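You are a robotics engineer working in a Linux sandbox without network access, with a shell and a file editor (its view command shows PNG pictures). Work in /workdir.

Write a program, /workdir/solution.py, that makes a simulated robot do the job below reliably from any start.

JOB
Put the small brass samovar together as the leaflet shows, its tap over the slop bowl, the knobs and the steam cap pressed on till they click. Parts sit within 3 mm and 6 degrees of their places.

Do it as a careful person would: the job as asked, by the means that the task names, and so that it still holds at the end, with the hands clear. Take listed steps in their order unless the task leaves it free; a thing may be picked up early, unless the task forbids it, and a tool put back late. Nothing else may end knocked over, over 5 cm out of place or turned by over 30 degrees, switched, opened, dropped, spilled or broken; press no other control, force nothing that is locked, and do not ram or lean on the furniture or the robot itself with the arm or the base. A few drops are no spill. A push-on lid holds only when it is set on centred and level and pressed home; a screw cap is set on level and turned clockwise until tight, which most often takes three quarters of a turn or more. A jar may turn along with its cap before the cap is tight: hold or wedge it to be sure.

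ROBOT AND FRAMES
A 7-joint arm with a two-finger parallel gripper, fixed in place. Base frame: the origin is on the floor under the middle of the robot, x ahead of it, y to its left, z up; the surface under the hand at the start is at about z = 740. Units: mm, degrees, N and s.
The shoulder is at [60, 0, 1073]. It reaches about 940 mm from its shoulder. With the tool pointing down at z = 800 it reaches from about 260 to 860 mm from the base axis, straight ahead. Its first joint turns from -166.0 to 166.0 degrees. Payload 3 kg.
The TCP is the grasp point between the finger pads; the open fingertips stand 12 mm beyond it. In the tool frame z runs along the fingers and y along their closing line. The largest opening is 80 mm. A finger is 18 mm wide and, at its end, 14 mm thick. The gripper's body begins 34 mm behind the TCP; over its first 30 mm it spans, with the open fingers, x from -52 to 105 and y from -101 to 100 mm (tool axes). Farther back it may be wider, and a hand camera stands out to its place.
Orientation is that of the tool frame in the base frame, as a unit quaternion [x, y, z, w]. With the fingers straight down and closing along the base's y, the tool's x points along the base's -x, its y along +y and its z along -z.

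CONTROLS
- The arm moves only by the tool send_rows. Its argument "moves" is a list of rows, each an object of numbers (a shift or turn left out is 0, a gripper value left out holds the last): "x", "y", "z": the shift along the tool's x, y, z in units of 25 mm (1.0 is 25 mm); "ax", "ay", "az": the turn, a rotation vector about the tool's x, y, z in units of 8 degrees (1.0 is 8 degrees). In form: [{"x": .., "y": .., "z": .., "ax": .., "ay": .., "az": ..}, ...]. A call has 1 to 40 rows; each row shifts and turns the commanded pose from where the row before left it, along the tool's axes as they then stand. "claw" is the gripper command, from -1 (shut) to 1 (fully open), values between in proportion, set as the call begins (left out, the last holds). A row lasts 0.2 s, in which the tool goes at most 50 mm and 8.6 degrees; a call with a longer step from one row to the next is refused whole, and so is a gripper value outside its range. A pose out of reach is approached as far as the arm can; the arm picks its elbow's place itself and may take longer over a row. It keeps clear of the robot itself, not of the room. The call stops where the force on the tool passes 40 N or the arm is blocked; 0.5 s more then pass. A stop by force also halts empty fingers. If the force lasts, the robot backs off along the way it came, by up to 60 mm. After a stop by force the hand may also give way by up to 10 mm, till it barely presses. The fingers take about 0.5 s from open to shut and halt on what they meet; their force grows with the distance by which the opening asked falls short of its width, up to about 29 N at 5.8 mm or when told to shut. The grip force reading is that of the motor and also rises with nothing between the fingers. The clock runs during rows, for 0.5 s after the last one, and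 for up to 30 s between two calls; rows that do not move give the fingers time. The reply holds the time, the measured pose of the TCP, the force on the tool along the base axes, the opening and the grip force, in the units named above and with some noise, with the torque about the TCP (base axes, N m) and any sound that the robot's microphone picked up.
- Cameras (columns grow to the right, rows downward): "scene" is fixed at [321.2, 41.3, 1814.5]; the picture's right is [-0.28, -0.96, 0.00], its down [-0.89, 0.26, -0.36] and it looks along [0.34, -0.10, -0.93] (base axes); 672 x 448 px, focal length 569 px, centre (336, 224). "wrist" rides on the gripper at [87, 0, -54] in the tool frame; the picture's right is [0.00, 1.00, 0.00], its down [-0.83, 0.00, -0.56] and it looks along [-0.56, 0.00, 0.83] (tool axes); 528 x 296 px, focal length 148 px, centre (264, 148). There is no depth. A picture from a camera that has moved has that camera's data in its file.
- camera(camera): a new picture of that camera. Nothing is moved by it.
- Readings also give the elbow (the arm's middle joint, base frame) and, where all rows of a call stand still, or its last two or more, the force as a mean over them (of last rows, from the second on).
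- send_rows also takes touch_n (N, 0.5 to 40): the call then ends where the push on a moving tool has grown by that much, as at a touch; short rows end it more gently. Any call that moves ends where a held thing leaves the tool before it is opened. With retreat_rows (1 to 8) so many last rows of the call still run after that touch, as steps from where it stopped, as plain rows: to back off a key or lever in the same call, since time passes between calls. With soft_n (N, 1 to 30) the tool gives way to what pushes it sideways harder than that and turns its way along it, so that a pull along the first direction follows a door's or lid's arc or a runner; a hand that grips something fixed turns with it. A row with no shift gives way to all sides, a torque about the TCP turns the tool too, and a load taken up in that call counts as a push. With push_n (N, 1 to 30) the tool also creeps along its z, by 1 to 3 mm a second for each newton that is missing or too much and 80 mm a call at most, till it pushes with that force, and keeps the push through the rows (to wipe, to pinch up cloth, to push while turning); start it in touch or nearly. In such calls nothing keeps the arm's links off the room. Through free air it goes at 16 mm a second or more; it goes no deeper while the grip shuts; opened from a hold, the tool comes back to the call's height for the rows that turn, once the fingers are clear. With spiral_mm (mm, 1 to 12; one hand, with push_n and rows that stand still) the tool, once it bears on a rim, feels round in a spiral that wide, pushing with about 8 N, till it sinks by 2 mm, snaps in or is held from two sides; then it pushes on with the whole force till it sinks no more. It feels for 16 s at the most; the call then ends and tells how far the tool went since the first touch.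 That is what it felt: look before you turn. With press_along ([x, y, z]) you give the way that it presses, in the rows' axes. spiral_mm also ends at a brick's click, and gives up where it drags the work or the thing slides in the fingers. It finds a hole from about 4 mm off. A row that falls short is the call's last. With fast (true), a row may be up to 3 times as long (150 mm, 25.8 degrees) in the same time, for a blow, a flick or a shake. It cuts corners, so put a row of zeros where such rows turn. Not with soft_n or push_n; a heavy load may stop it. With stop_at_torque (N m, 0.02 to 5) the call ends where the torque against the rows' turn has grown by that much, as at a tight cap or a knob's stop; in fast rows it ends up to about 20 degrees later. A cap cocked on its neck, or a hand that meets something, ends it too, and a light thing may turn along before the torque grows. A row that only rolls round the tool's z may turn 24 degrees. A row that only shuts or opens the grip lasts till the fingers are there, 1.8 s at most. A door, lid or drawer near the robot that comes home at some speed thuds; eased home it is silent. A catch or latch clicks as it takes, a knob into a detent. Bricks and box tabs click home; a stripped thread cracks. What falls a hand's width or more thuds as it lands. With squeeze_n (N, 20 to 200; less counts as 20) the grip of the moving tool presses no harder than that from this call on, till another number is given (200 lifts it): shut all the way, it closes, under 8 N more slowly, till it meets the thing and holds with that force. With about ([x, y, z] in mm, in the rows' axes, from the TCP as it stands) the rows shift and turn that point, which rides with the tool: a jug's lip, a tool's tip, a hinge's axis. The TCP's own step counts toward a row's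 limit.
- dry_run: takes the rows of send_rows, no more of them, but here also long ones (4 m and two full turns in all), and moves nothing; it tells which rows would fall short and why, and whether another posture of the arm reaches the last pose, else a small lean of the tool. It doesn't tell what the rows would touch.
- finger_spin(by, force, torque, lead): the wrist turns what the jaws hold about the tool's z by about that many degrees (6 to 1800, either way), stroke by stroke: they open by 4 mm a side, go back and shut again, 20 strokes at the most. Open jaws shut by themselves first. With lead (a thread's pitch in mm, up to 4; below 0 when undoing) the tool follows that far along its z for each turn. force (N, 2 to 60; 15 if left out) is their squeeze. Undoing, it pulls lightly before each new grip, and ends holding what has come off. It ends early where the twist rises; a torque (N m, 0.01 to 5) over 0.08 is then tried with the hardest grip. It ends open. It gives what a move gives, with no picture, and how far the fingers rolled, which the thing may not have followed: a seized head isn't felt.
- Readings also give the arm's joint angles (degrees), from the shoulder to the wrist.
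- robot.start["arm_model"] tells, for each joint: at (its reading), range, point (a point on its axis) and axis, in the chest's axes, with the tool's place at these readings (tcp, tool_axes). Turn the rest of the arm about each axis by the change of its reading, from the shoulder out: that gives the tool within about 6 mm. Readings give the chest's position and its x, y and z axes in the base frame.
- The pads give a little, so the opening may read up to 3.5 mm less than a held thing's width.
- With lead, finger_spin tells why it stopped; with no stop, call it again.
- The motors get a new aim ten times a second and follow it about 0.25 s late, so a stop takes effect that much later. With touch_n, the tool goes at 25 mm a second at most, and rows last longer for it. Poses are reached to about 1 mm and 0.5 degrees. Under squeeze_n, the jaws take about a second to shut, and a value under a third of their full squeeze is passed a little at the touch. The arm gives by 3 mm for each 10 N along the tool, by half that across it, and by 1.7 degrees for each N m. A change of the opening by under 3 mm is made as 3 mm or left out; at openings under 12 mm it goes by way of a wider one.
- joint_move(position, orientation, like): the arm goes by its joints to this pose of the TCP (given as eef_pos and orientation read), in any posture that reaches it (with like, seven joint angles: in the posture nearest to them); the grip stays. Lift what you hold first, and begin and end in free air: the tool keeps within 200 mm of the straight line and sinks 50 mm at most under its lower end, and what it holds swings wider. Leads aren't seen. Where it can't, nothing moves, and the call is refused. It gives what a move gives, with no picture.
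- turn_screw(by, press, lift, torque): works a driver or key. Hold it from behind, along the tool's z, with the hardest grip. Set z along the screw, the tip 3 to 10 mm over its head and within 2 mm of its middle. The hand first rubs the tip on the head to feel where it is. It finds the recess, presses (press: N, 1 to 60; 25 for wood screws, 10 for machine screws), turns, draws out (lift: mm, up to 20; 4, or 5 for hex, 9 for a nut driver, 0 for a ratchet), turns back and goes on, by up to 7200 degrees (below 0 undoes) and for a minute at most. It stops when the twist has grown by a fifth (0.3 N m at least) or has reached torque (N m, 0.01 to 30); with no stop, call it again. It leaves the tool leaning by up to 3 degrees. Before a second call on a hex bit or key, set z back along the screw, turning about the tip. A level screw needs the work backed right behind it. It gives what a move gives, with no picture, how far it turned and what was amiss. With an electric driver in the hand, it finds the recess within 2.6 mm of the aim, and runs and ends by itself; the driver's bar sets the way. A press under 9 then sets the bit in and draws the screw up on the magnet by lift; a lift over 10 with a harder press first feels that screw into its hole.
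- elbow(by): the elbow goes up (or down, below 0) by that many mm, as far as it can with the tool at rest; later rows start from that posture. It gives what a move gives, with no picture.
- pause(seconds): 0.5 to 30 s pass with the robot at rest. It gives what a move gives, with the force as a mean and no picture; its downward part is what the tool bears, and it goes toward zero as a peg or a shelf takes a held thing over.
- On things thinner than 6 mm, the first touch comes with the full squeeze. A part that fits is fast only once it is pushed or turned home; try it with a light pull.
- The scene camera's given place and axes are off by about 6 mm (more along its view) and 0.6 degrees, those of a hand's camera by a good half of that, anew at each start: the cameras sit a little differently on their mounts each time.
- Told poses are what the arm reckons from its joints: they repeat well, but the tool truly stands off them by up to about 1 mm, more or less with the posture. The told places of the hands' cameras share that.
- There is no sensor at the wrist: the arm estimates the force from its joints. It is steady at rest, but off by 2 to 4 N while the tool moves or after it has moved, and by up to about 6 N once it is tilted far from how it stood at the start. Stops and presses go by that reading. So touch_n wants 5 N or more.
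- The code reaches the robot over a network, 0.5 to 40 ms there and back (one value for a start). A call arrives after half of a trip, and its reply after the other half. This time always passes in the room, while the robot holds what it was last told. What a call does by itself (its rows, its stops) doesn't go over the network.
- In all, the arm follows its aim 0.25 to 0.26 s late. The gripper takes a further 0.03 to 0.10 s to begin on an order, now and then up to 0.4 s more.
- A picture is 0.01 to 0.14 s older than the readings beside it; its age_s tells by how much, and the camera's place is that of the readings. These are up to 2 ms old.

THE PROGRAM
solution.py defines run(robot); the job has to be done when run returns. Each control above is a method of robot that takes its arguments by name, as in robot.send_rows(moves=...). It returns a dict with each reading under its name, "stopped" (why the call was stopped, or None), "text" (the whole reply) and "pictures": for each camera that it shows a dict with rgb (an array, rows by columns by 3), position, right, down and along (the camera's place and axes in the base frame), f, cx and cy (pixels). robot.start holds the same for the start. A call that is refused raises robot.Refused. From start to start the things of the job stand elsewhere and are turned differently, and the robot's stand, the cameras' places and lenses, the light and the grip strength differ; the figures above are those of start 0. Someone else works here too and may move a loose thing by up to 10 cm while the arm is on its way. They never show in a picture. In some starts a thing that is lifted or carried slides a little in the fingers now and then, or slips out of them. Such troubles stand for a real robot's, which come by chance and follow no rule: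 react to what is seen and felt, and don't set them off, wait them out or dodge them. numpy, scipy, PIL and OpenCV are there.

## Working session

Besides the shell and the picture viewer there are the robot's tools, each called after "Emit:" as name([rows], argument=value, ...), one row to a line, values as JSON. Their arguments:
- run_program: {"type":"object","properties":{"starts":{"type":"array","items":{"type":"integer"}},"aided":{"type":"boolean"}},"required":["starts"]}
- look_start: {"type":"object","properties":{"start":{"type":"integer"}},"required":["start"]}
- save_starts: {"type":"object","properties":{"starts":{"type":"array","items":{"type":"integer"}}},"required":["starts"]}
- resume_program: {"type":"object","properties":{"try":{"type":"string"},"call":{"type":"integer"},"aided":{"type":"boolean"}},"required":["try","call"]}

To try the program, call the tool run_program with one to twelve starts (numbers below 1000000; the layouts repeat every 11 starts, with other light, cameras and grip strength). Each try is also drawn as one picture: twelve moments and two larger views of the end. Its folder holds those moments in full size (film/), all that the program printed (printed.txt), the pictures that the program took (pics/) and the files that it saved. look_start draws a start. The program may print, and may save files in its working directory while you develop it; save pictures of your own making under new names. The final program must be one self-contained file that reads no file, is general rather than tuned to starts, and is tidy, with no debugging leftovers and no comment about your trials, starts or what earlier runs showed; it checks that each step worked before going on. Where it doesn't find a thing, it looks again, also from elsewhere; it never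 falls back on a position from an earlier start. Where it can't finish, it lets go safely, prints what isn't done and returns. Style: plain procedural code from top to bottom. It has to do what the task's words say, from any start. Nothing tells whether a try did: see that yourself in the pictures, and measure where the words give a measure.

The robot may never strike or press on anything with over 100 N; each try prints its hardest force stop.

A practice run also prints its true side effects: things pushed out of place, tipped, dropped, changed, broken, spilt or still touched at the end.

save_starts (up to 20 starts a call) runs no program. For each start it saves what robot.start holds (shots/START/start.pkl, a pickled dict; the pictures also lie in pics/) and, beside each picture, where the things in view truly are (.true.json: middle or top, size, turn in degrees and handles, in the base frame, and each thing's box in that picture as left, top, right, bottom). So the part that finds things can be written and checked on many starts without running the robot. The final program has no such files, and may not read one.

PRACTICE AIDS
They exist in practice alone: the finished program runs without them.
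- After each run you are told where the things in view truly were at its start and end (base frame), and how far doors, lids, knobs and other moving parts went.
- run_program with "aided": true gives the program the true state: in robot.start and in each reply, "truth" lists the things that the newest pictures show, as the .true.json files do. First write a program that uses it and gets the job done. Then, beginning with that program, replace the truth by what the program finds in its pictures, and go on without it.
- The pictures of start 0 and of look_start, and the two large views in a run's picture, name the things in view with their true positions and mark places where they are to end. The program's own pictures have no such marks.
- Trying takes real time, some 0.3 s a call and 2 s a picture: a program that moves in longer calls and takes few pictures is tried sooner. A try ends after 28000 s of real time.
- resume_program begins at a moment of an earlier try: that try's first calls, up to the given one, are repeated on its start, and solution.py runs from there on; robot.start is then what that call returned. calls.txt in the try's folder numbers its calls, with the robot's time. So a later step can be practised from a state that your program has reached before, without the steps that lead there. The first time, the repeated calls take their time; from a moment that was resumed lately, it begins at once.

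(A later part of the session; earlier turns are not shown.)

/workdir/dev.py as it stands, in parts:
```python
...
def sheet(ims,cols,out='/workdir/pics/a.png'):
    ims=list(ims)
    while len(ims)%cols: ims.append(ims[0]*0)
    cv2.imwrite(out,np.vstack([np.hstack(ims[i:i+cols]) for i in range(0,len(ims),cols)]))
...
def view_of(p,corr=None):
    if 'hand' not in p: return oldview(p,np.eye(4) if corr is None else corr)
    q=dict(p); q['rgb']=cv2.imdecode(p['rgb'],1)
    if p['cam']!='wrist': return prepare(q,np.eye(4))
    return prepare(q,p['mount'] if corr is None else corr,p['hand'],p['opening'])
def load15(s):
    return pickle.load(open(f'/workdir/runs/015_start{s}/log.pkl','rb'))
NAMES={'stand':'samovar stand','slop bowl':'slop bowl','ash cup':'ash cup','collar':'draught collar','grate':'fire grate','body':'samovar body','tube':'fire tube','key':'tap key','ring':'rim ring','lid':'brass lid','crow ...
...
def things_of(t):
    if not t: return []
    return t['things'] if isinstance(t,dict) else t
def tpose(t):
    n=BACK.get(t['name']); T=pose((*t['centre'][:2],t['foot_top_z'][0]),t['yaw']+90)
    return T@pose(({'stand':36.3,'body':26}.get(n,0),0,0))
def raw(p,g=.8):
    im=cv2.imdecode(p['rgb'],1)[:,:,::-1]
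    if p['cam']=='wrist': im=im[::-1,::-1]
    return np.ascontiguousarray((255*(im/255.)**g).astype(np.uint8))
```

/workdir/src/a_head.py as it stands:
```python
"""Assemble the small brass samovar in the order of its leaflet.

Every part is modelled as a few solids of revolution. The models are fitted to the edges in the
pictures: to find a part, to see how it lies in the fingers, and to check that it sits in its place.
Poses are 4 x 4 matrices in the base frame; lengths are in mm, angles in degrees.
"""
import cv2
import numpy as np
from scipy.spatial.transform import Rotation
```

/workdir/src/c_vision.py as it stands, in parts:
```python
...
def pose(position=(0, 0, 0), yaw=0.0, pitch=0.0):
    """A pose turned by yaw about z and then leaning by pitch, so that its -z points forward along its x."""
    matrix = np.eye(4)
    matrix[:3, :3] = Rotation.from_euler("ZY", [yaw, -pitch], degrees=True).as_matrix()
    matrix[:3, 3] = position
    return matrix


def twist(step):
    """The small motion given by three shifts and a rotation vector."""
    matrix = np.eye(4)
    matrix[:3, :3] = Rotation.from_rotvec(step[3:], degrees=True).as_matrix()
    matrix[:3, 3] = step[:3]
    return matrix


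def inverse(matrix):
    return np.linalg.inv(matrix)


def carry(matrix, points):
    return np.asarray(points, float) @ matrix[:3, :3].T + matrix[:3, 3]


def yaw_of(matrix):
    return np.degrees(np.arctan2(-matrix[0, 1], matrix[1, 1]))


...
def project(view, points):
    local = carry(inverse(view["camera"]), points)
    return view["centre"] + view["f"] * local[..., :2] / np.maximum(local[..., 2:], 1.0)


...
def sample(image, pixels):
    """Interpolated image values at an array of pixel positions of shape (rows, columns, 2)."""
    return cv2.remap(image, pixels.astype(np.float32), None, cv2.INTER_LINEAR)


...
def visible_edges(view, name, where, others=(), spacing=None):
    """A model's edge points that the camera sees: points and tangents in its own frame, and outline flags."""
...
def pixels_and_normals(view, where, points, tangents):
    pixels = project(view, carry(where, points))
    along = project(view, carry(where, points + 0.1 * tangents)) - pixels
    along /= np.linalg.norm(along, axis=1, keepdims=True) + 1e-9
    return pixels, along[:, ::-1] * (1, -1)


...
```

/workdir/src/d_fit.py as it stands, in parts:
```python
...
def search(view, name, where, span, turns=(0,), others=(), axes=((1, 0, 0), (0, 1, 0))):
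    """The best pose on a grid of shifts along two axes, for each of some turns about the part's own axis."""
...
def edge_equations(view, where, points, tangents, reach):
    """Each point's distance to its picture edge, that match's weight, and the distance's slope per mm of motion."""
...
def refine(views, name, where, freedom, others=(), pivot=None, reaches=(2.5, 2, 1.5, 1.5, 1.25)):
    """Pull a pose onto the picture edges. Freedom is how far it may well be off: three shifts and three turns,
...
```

View /workdir/pics/a.png

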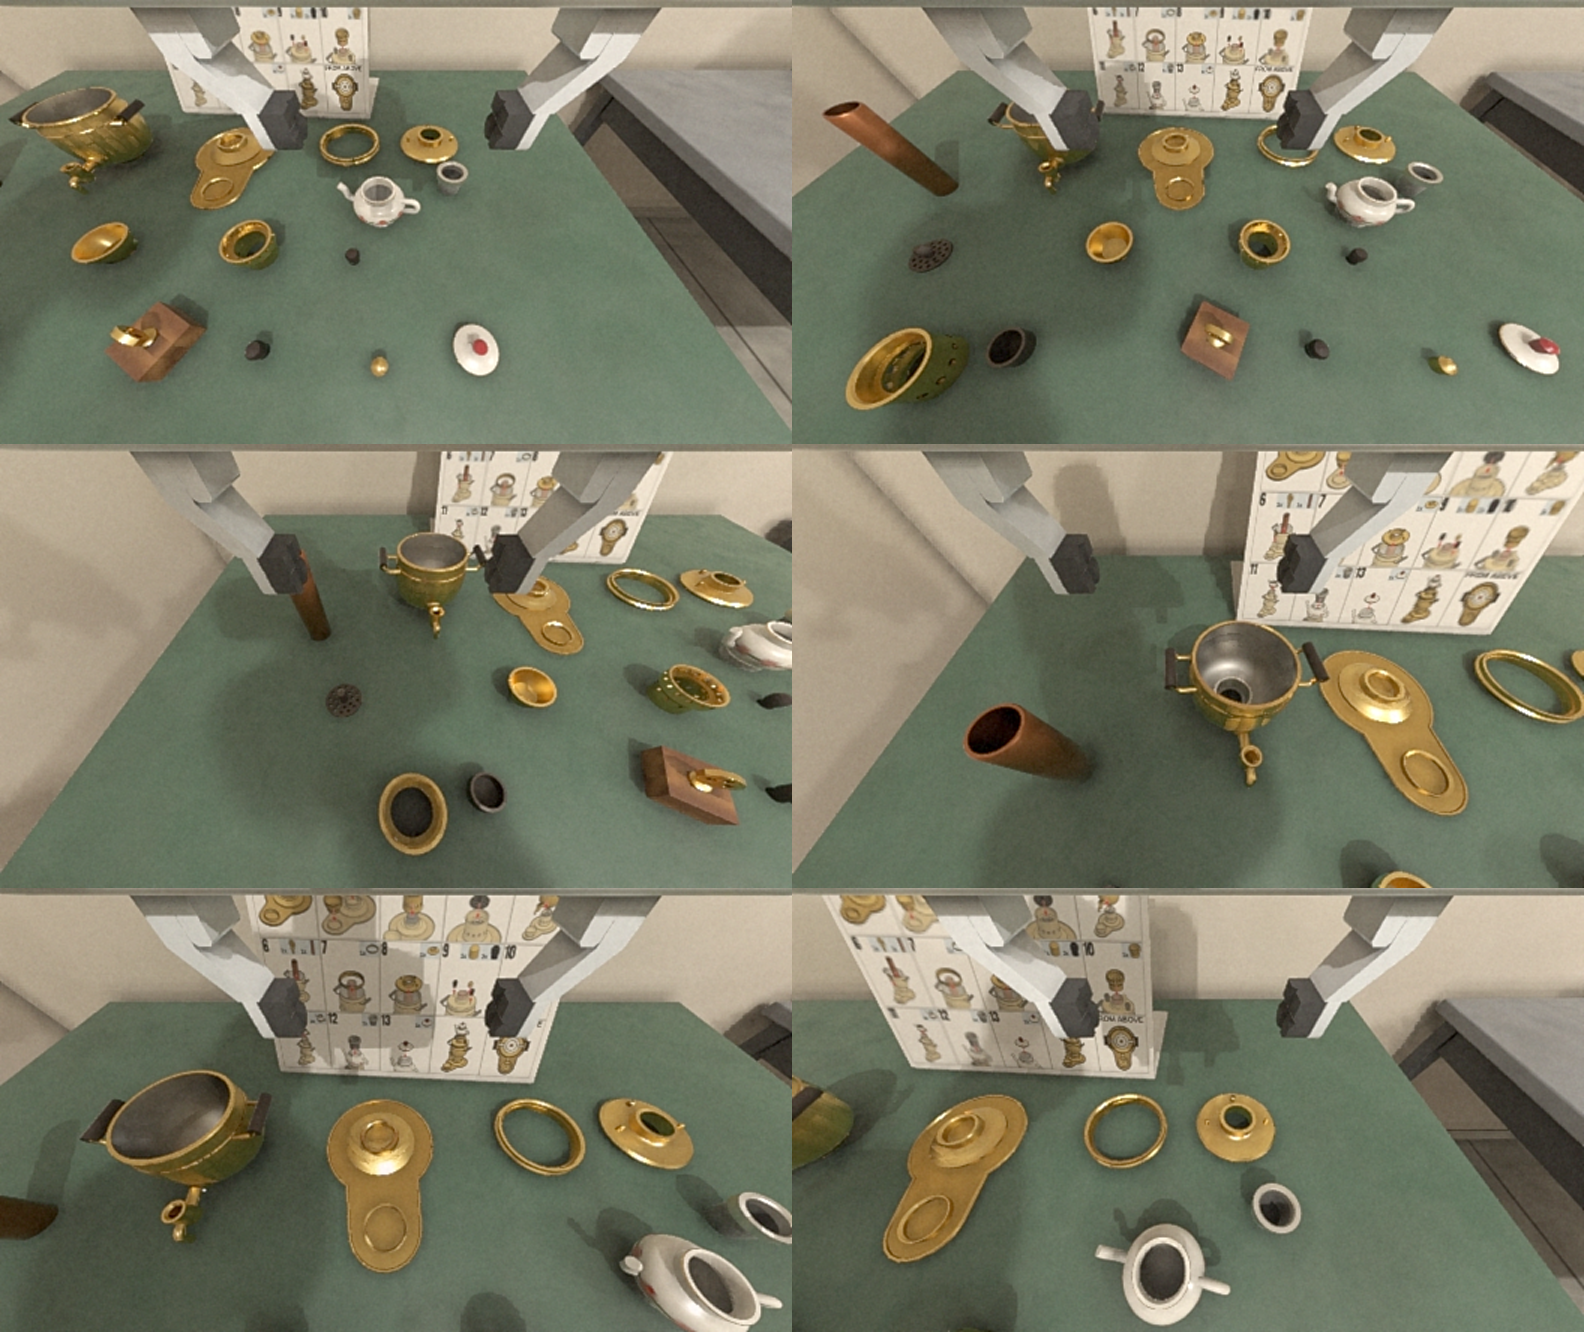

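```bash
cd /workdir; python3 -c "
from dev import *
sheet([raw(load15(s)[2],1) for s in range(11,23)],3)
"
```

```text
(no output)
```

View /workdir/pics/a.png

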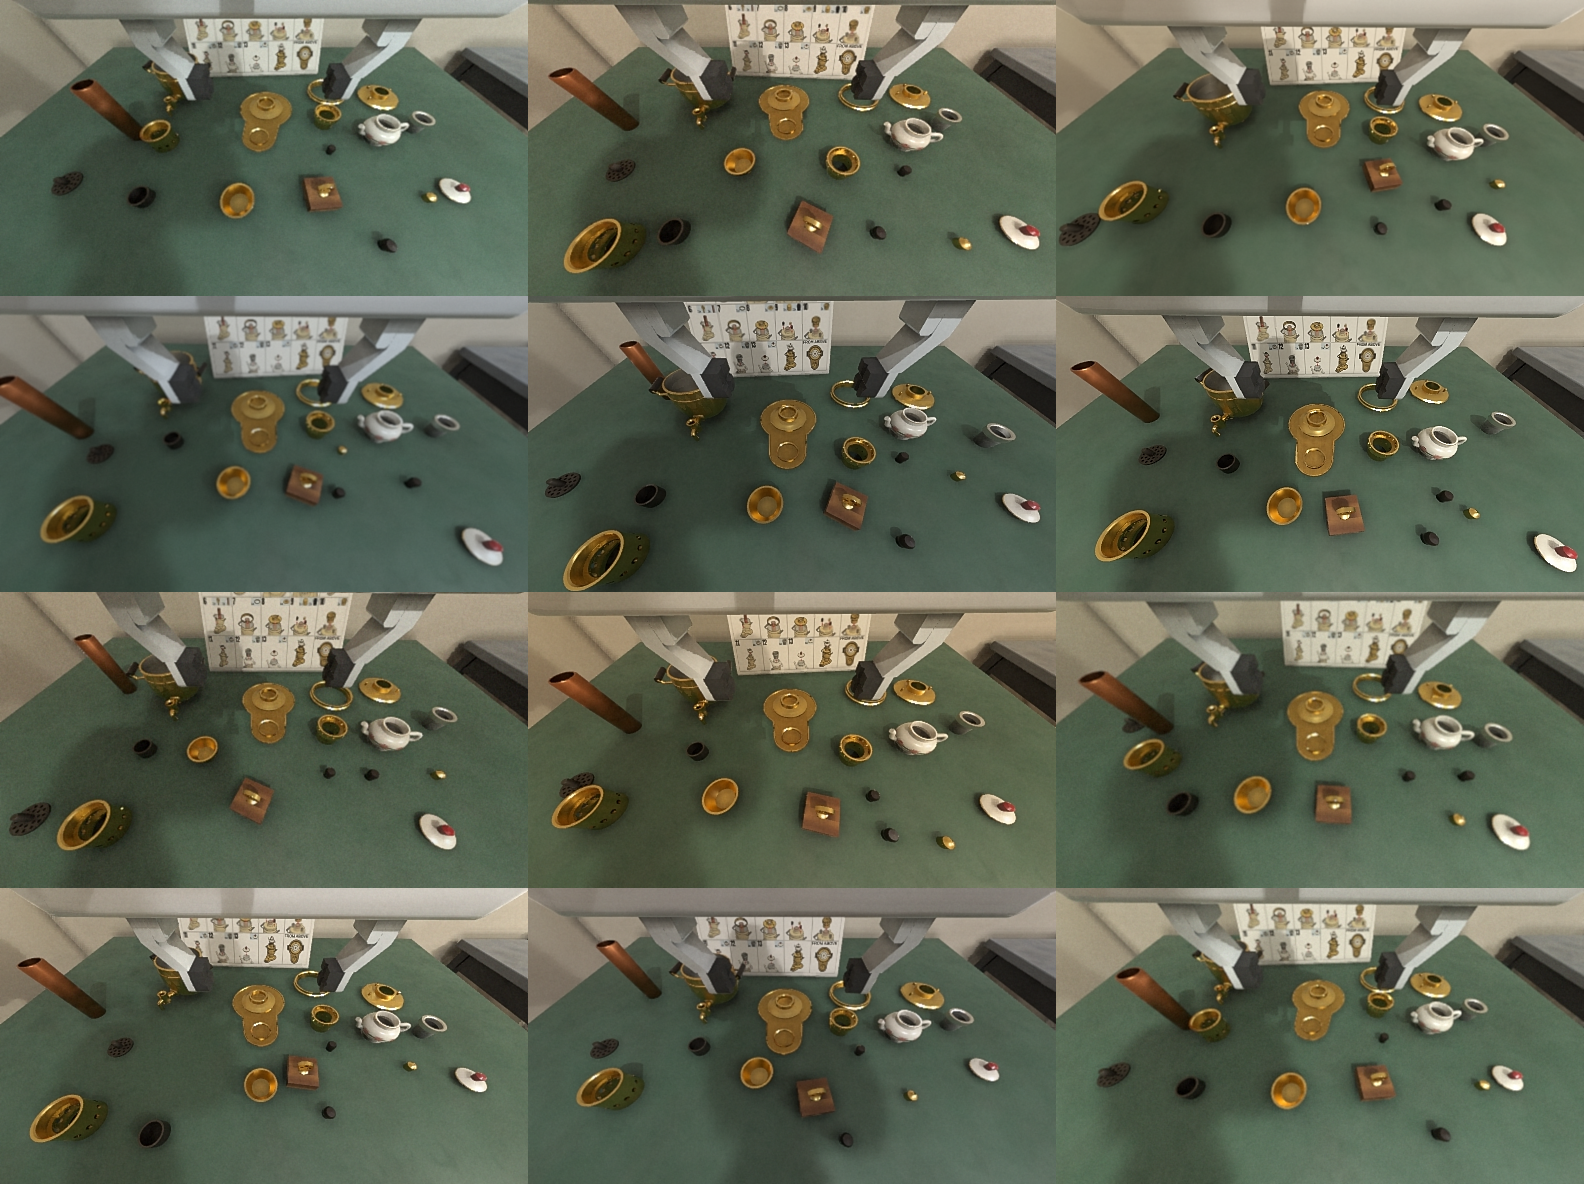

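```bash
cd /workdir; python3 -c "
from dev import *
for s in range(11,23):
    L=load15(s); p=L[2]; v=view_of(p); M=inverse(p['hand'])@v['told']
    print(s,p['f'],p['cx'],p['cy'],M[:3,3],M[:3,2],M[:3,0],p.get('age_s'), np.median(v['rgb'][:120].reshape(-1,3),0))
print(p.keys())
"
python3 - <<'EOF'
import sys; sys.path.insert(0,'/workdir')
from dev import *
ims=[]
for s in (12,14,17,21):
    L=load15(s); v=view_of(L[2]); rgb=cv2.GaussianBlur(v['rgb'],(0,0),.7)
    lg=np.log(rgb+.02); t=np.median(lg[:150].reshape(-1,3),0); d=lg-t
    a=d[...,0]-d[...,1]; b=d[...,2]-d[...,1]; l=d[...,1]
    row=[np.clip(x*k+128,0,255).astype(np.uint8)[::-1,::-1] for x,k in ((a,200),(b,150),(l,90))]
    ims+= [cv2.applyColorMap(r,cv2.COLORMAP_JET) for r in row]
sheet(ims,3)
EOF
```

```text
11 147.6 264.0 148.0 [-86.5    0.28  54.4 ] [ 0.56  0.   -0.83] [-0.  1.  0.] 0.035 [0.31 0.39 0.33]
12 147.6 264.0 148.0 [-86.7   -0.41  54.4 ] [ 0.56  0.   -0.83] [0. 1. 0.] 0.045 [0.33 0.38 0.3 ]
13 147.6 264.0 148.0 [-86.   -0.5  54.7] [ 0.56 -0.   -0.83] [ 0.  1. -0.] 0.026 [0.33 0.39 0.31]
14 147.6 264.0 148.0 [-86.89  -0.09  54.47] [ 0.56  0.   -0.83] [0. 1. 0.] 0.037 [0.27 0.35 0.3 ]
15 147.6 264.0 148.0 [-86.51   0.28  54.23] [ 0.56  0.   -0.83] [0. 1. 0.] 0.021 [0.27 0.33 0.28]
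16 147.6 264.0 148.0 [-86.07  -0.26  54.62] [ 0.56  0.   -0.83] [-0.  1.  0.] 0.026 [0.34 0.41 0.33]
17 147.6 264.0 148.0 [-86.7   -0.39  54.6 ] [ 0.56 -0.   -0.83] [-0.  1. -0.] 0.02 [0.3  0.36 0.28]
18 147.6 264.0 148.0 [-86.9   -0.14  54.6 ] [ 0.56  0.   -0.83] [0. 1. 0.] 0.021 [0.33 0.37 0.27]
19 147.6 264.0 148.0 [-86.4   -0.29  54.1 ] [ 0.56  0.   -0.83] [0. 1. 0.] 0.098 [0.33 0.4  0.31]
20 147.6 264.0 148.0 [-86.69  -0.13  54.67] [ 0.56 -0.   -0.83] [0. 1. 0.] 0.092 [0.32 0.38 0.31]
21 147.6 264.0 148.0 [-86.41  -0.09  54.83] [ 0.56  0.   -0.83] [-0.  1.  0.] 0.037 [0.29 0.36 0.3 ]
22 147.6 264.0 148.0 [-86.68   0.04  54.25] [ 0.56  0.   -0.83] [-0.  1. -0.] 0.097 [0.35 0.43 0.35]
dict_keys(['position', 'right', 'down', 'along', 'f', 'cx', 'cy', 'age_s', 'rgb', 'cam', 'hand', 'aim', 'opening', 'tag', 'call', 'truth', 'mount'])
```

View /workdir/pics/a.png

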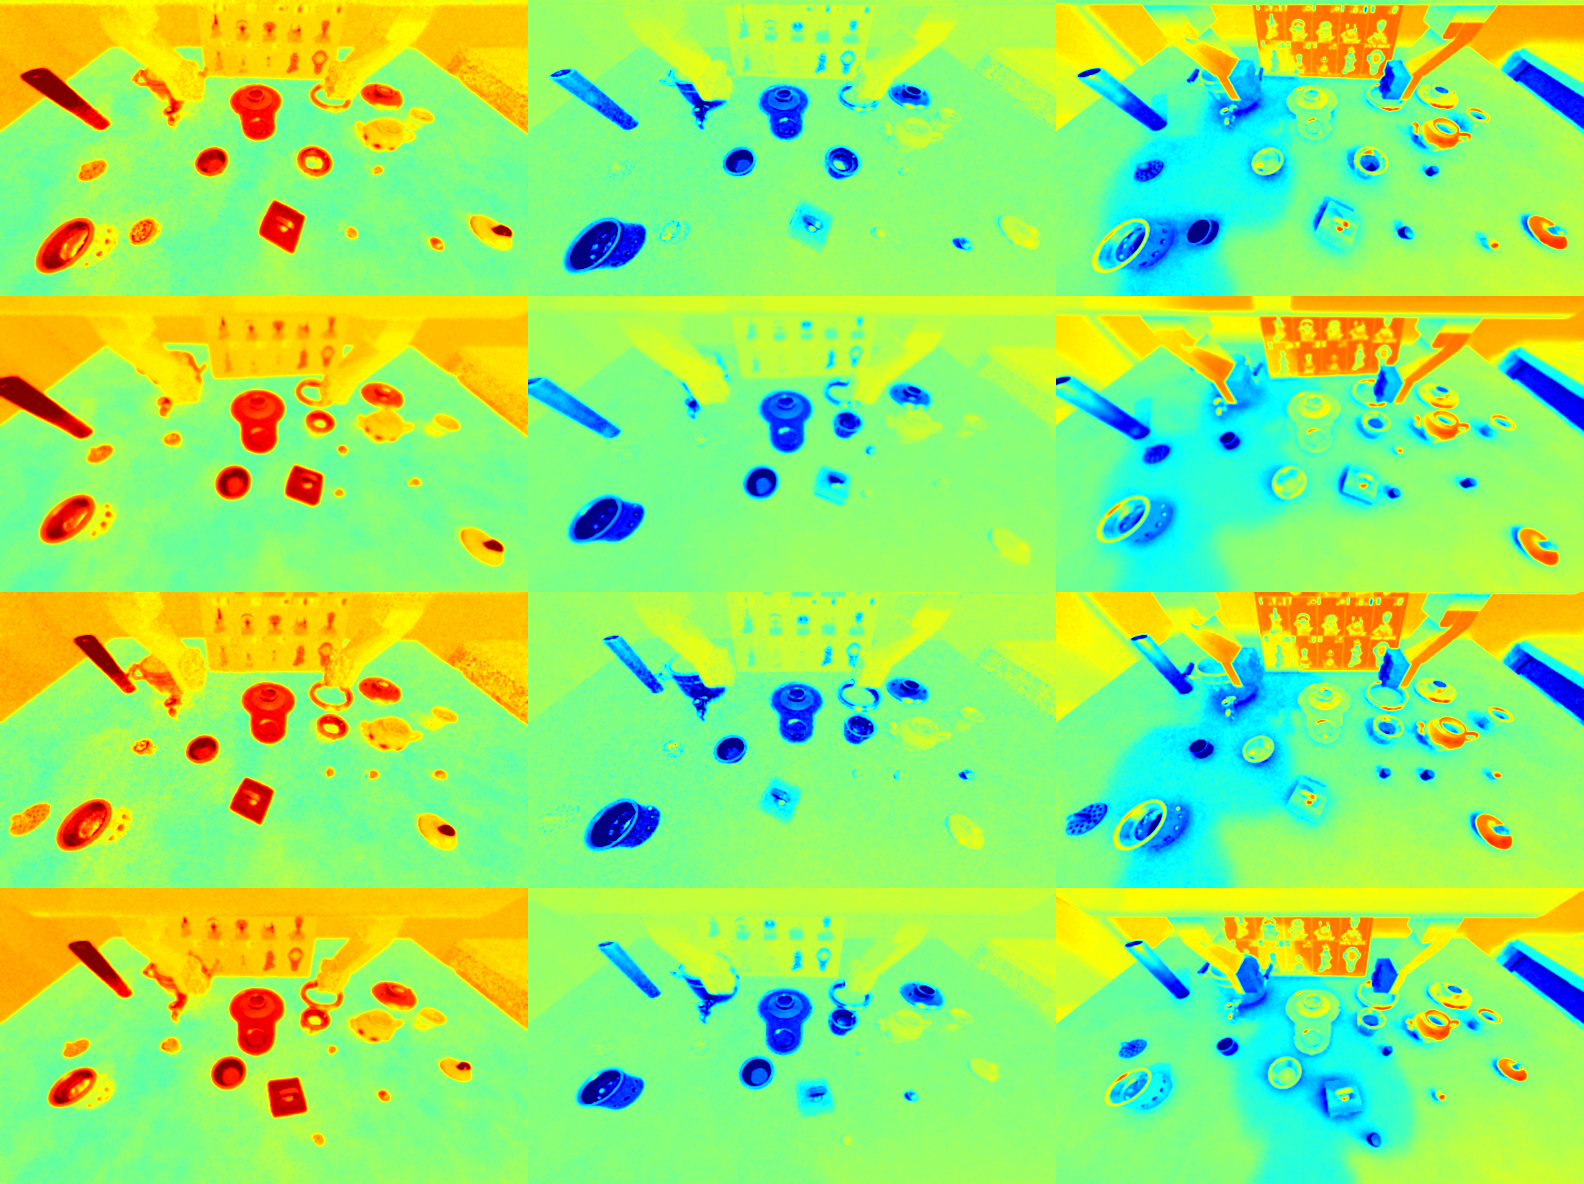

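```bash
cd /workdir; sed -i 's/^from scipy.spatial.transform import Rotation/from scipy.optimize import least_squares\nfrom scipy.spatial.transform import Rotation/' src/a_head.py
cat >> src/d_fit.py <<'EOF'
def fit_mount(views, name, guess):
    """The wrist camera's offset from its told place that makes all views agree on where a part stands.
    Gives the offset, the part's pose, and each view's remaining misfit in pixels."""
    sightings = []
    for view in views:
        own = search(view, name, guess, 14)
        own, _ = refine([view], name, own, (5, 5, 5, 1, 1, 3), reaches=(4, 3, 3, 2, 2, 1.5, 1.5, 1.25))
        points, tangents, _ = visible_edges(view, name, own)
        pixels, normals = pixels_and_normals(view, own, points, tangents)
        weight = np.sqrt(edge_equations(view, own, points, tangents, 1.25)[1])
        sightings.append((view, points, pixels, normals * weight[:, None]))

    def misfits(numbers):
        mount, where = twist(numbers[:6]), guess @ pose((*numbers[6:8], 0), numbers[8])
        return [((project({**view, "camera": view["told"] @ mount}, carry(where, points)) - pixels) * normals).sum(axis=1)
                for view, points, pixels, normals in sightings]

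    numbers = least_squares(lambda numbers: np.concatenate([*misfits(numbers), numbers[:6] / (4, 4, 4, 0.4, 0.4, 0.4)]),
                            np.zeros(9), loss="soft_l1", f_scale=0.5).x
    rest = np.array([np.sqrt(np.mean(misfit ** 2)) if len(misfit) else np.inf for misfit in misfits(numbers)])
    return twist(numbers[:6]), guess @ pose((*numbers[6:8], 0), numbers[8]), rest


EOF
cat > t4.py <<'EOF'
from dev import *
C={}
for s in range(11,23):
    L=load15(s); t0=time.time()
    ps=[p for p in L if p['tag']=='calib']
    T=tpose([t for t in things_of(ps[-1]['truth']) if t['name']==NAMES['stand']][0])
    if s==11: ps=ps[3:]
    M,W,rest=fit_mount([view_of(p) for p in ps],'stand',T)
    C[s]=M
    print(s,M[:3,3],Rotation.from_matrix(M[:3,:3]).as_rotvec(degrees=True),'stand err',(inverse(T)@W)[:2,3],round(yaw_of(W)-yaw_of(T),1),rest,round(time.time()-t0,1))
    print('    told in hand sd',np.std([(inverse(p['hand'])@view_of(p)['told'])[:3,3] for p in L[:20]],0))
pickle.dump(C,open('mounts.pkl','wb'))
EOF
python3 t4.py
```

```text
11 [ 3.87 -0.86 -1.03] [ 1.19 -0.29  0.24] stand err [ 0.15 -1.2 ] -0.3 [0.2  0.43 0.29 0.31 0.31 0.43] 0.7
    told in hand sd [0.16 0.27 0.18]
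12 [0.2  0.8  2.96] [ 0.26 -0.03 -0.21] stand err [-0.96  0.14] 0.2 [0.12 0.42 0.46 0.16 0.25 0.17 0.23 0.47 0.2 ] 0.9
    told in hand sd [0.2  0.24 0.2 ]
13 [-0.02  1.55  0.69] [ 0.8  -0.2  -0.19] stand err [-0.   -0.75] 0.1 [0.31 0.22 0.22 0.32 0.42 0.31 0.15 0.19 0.4 ] 0.9
    told in hand sd [0.24 0.28 0.18]
14 [-3.1   5.35  5.73] [ 0.74 -0.05 -0.38] stand err [ 0.14 -1.74] 0.2 [0.53 0.24 0.21 0.41 0.63 0.33 0.32 0.32 0.33] 1.0
    told in hand sd [0.21 0.27 0.22]
15 [1.42 0.86 4.77] [-0.65  0.25 -0.05] stand err [-0.73  0.2 ] 0.2 [0.2  0.42 0.38 0.17 0.47 0.55 0.31 0.18 0.37] 1.1
    told in hand sd [0.22 0.29 0.18]
16 [-1.   -0.07  0.3 ] [0.22 0.06 0.11] stand err [0.66 0.52] -0.2 [0.15 0.36 0.27 0.13 0.2  0.17 0.25 0.16 0.25] 1.1
    told in hand sd [0.33 0.28 0.22]
17 [-0.13 -3.11  0.14] [ 0.2   0.06 -0.55] stand err [-1.16  0.29] 0.4 [0.08 0.19 0.23 0.2  0.37 0.31 0.14 0.3  0.32] 1.1
    told in hand sd [0.31 0.19 0.16]
18 [1.79 4.59 4.1 ] [ 0.02 -0.2   0.28] stand err [-0.14  1.15] 0.0 [0.3  0.39 0.35 0.21 0.2  0.48 0.43 0.19 0.25] 1.1
    told in hand sd [0.23 0.26 0.17]
19 [0.74 3.91 3.86] [0.87 0.05 0.42] stand err [-0.28 -0.87] -0.5 [0.33 0.17 0.36 0.31 0.29 0.29 0.28 0.58 0.14] 1.1
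    told in hand sd [0.25 0.21 0.22]
20 [ 2.1  -1.57 -4.1 ] [ 0.5  -0.54  0.2 ] stand err [0.42 1.13] -0.5 [0.44 0.17 0.16 0.24 0.26 0.4  0.3  0.27 0.46] 1.0
    told in hand sd [0.36 0.27 0.17]
21 [-1.87  1.37 -1.52] [ 0.49 -0.09 -0.1 ] stand err [-0.14 -0.24] 0.0 [0.26 0.11 0.22 0.21 0.48 0.32 0.15 0.33 0.42] 0.9
    told in hand sd [0.19 0.28 0.21]
22 [-0.57 -0.92  1.2 ] [ 0.41 -0.32  0.1 ] stand err [0.83 0.27] 0.1 [0.29 0.2  0.23 0.4  0.31 0.27 0.52 0.34 0.38] 0.9
    told in hand sd [0.19 0.23 0.21]
```

```bash
cd /workdir; cat > t5.py <<'EOF'
from dev import *
C=pickle.load(open(sys.argv[1] if len(sys.argv)>1 else 'mounts.pkl','rb')); ims=[]; ref=None
for s in range(11,23):
    L=load15(s); acc=[]
    for p in L[1:]:
        v=view_of(p,C[s]); K=6
        yy,zz=np.meshgrid(np.arange(75*K,-75*K,-1)/K,np.arange(20*K,-25*K,-1)/K)
        P=np.stack([0*yy-9,yy,zz],-1); acc.append(sample(v['rgb'],project(v,carry(v['hand'],P))))
    im=np.median(acc,0); im=(255*np.clip(im/np.percentile(im,98),0,1)**.7).astype(np.uint8)[...,::-1].copy()
    for y in (-40,40): cv2.line(im,(int((75-y)*K),0),(int((75-y)*K),999),(0,0,255),1)
    cv2.line(im,(0,32*K),(9999,32*K),(0,0,255),1)
    cv2.putText(im,str(s),(3,14),0,.5,(0,255,255),1)
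    ims.append(np.hstack([im[:,5*K:45*K],im[:,-45*K:-5*K]]))
sheet(ims,3)
EOF
python3 t5.py
```

```text
(no output)
```

View /workdir/pics/a.png

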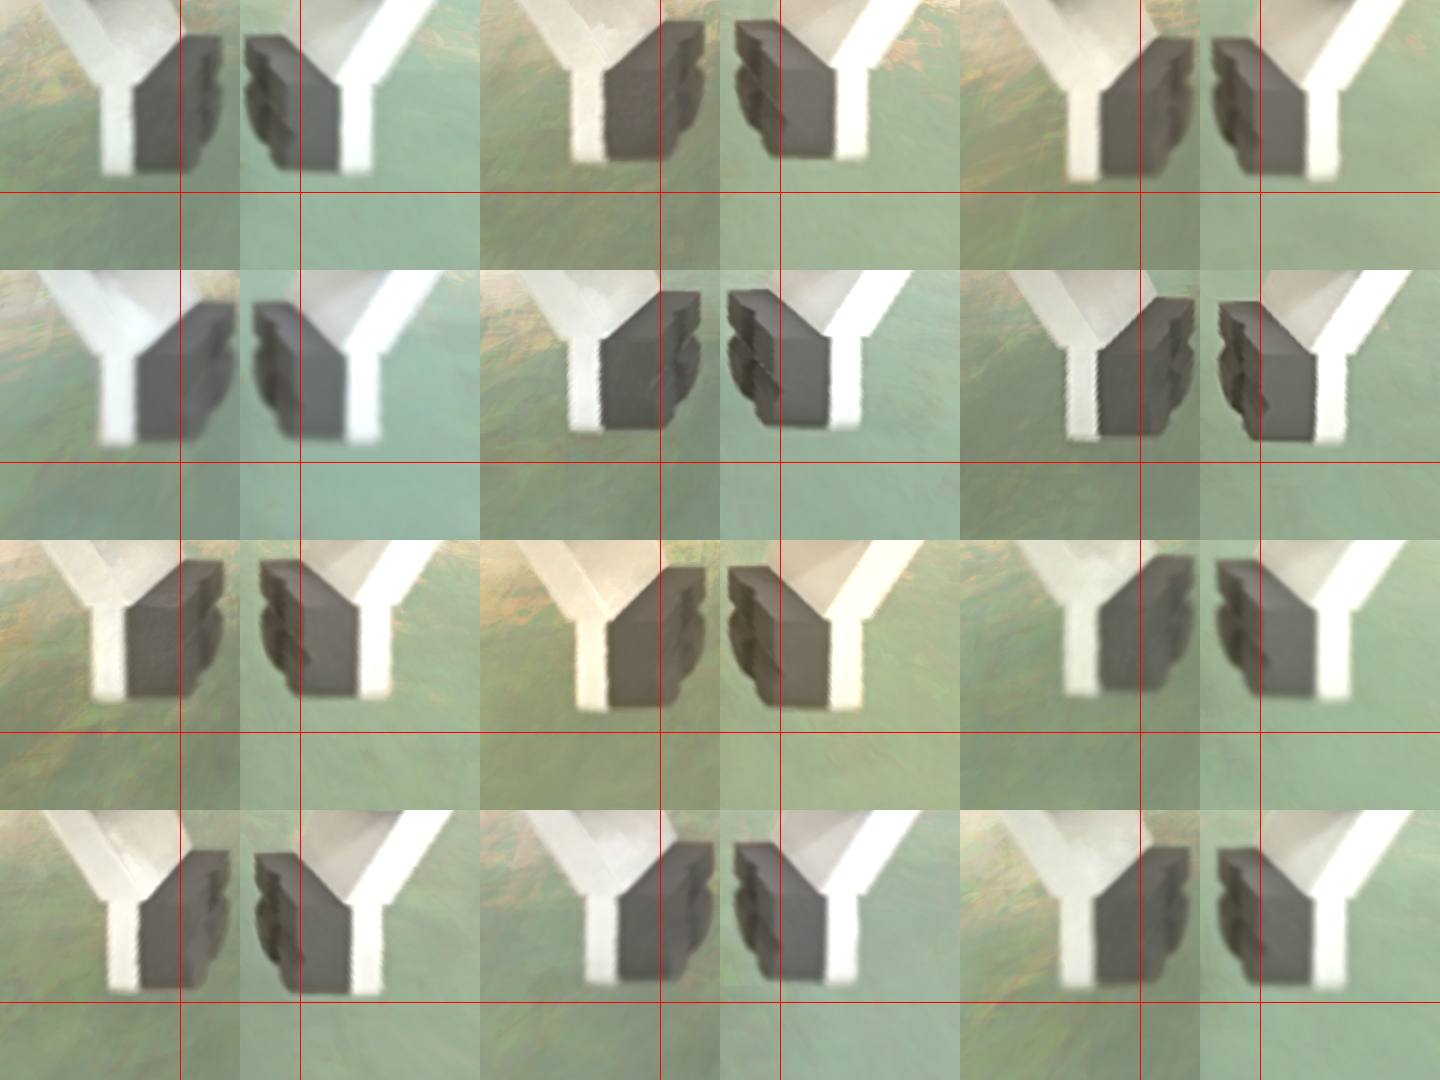

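```bash
cd /workdir; cat > t6.py <<'EOF'
from dev import *
C=pickle.load(open('mounts.pkl','rb')); ims=[]
for s in (16,20):
    L=load15(s); v=view_of(L[2],C[s]); K=7
    yy,zz=np.meshgrid(np.arange(105*K,-105*K,-1)/K,np.arange(48*K,-15*K,-1)/K)
    P=np.stack([0*yy-9,yy,zz],-1)
    med=np.median([cv2.imdecode(p['rgb'],1) for p in L[1:]],0).astype(np.float32)/255
    im=cv2.remap(med,project(v,carry(v['hand'],P)).astype(np.float32),None,cv2.INTER_CUBIC)
    im=(255*np.clip(im/np.percentile(im,99),0,1)**.8).astype(np.uint8)[...,::-1].copy()
    for y in range(-100,101,10): cv2.line(im,(int((105-y)*K),0),(int((105-y)*K),12),(0,0,255),1); cv2.putText(im,str(y),(int((105-y)*K)-8,24),0,.4,(0,0,255))
    for z in range(-10,48,10): cv2.line(im,(105*K-30,(48-z)*K),(105*K+30,(48-z)*K),(0,0,255),1); cv2.putText(im,str(z),(105*K+32,(48-z)*K),0,.4,(0,0,255))
    ims.append(im)
sheet(ims,1)
EOF
python3 t6.py; ls runs/011_start4/film | head -20
```

```text
00_0s.png
01_14s.png
02_25s.png
03_42s.png
04_54s.png
05_68s.png
06_81s.png
07_96s.png
08_109s.png
09_128s.png
10_146s.png
11_148s.png
```

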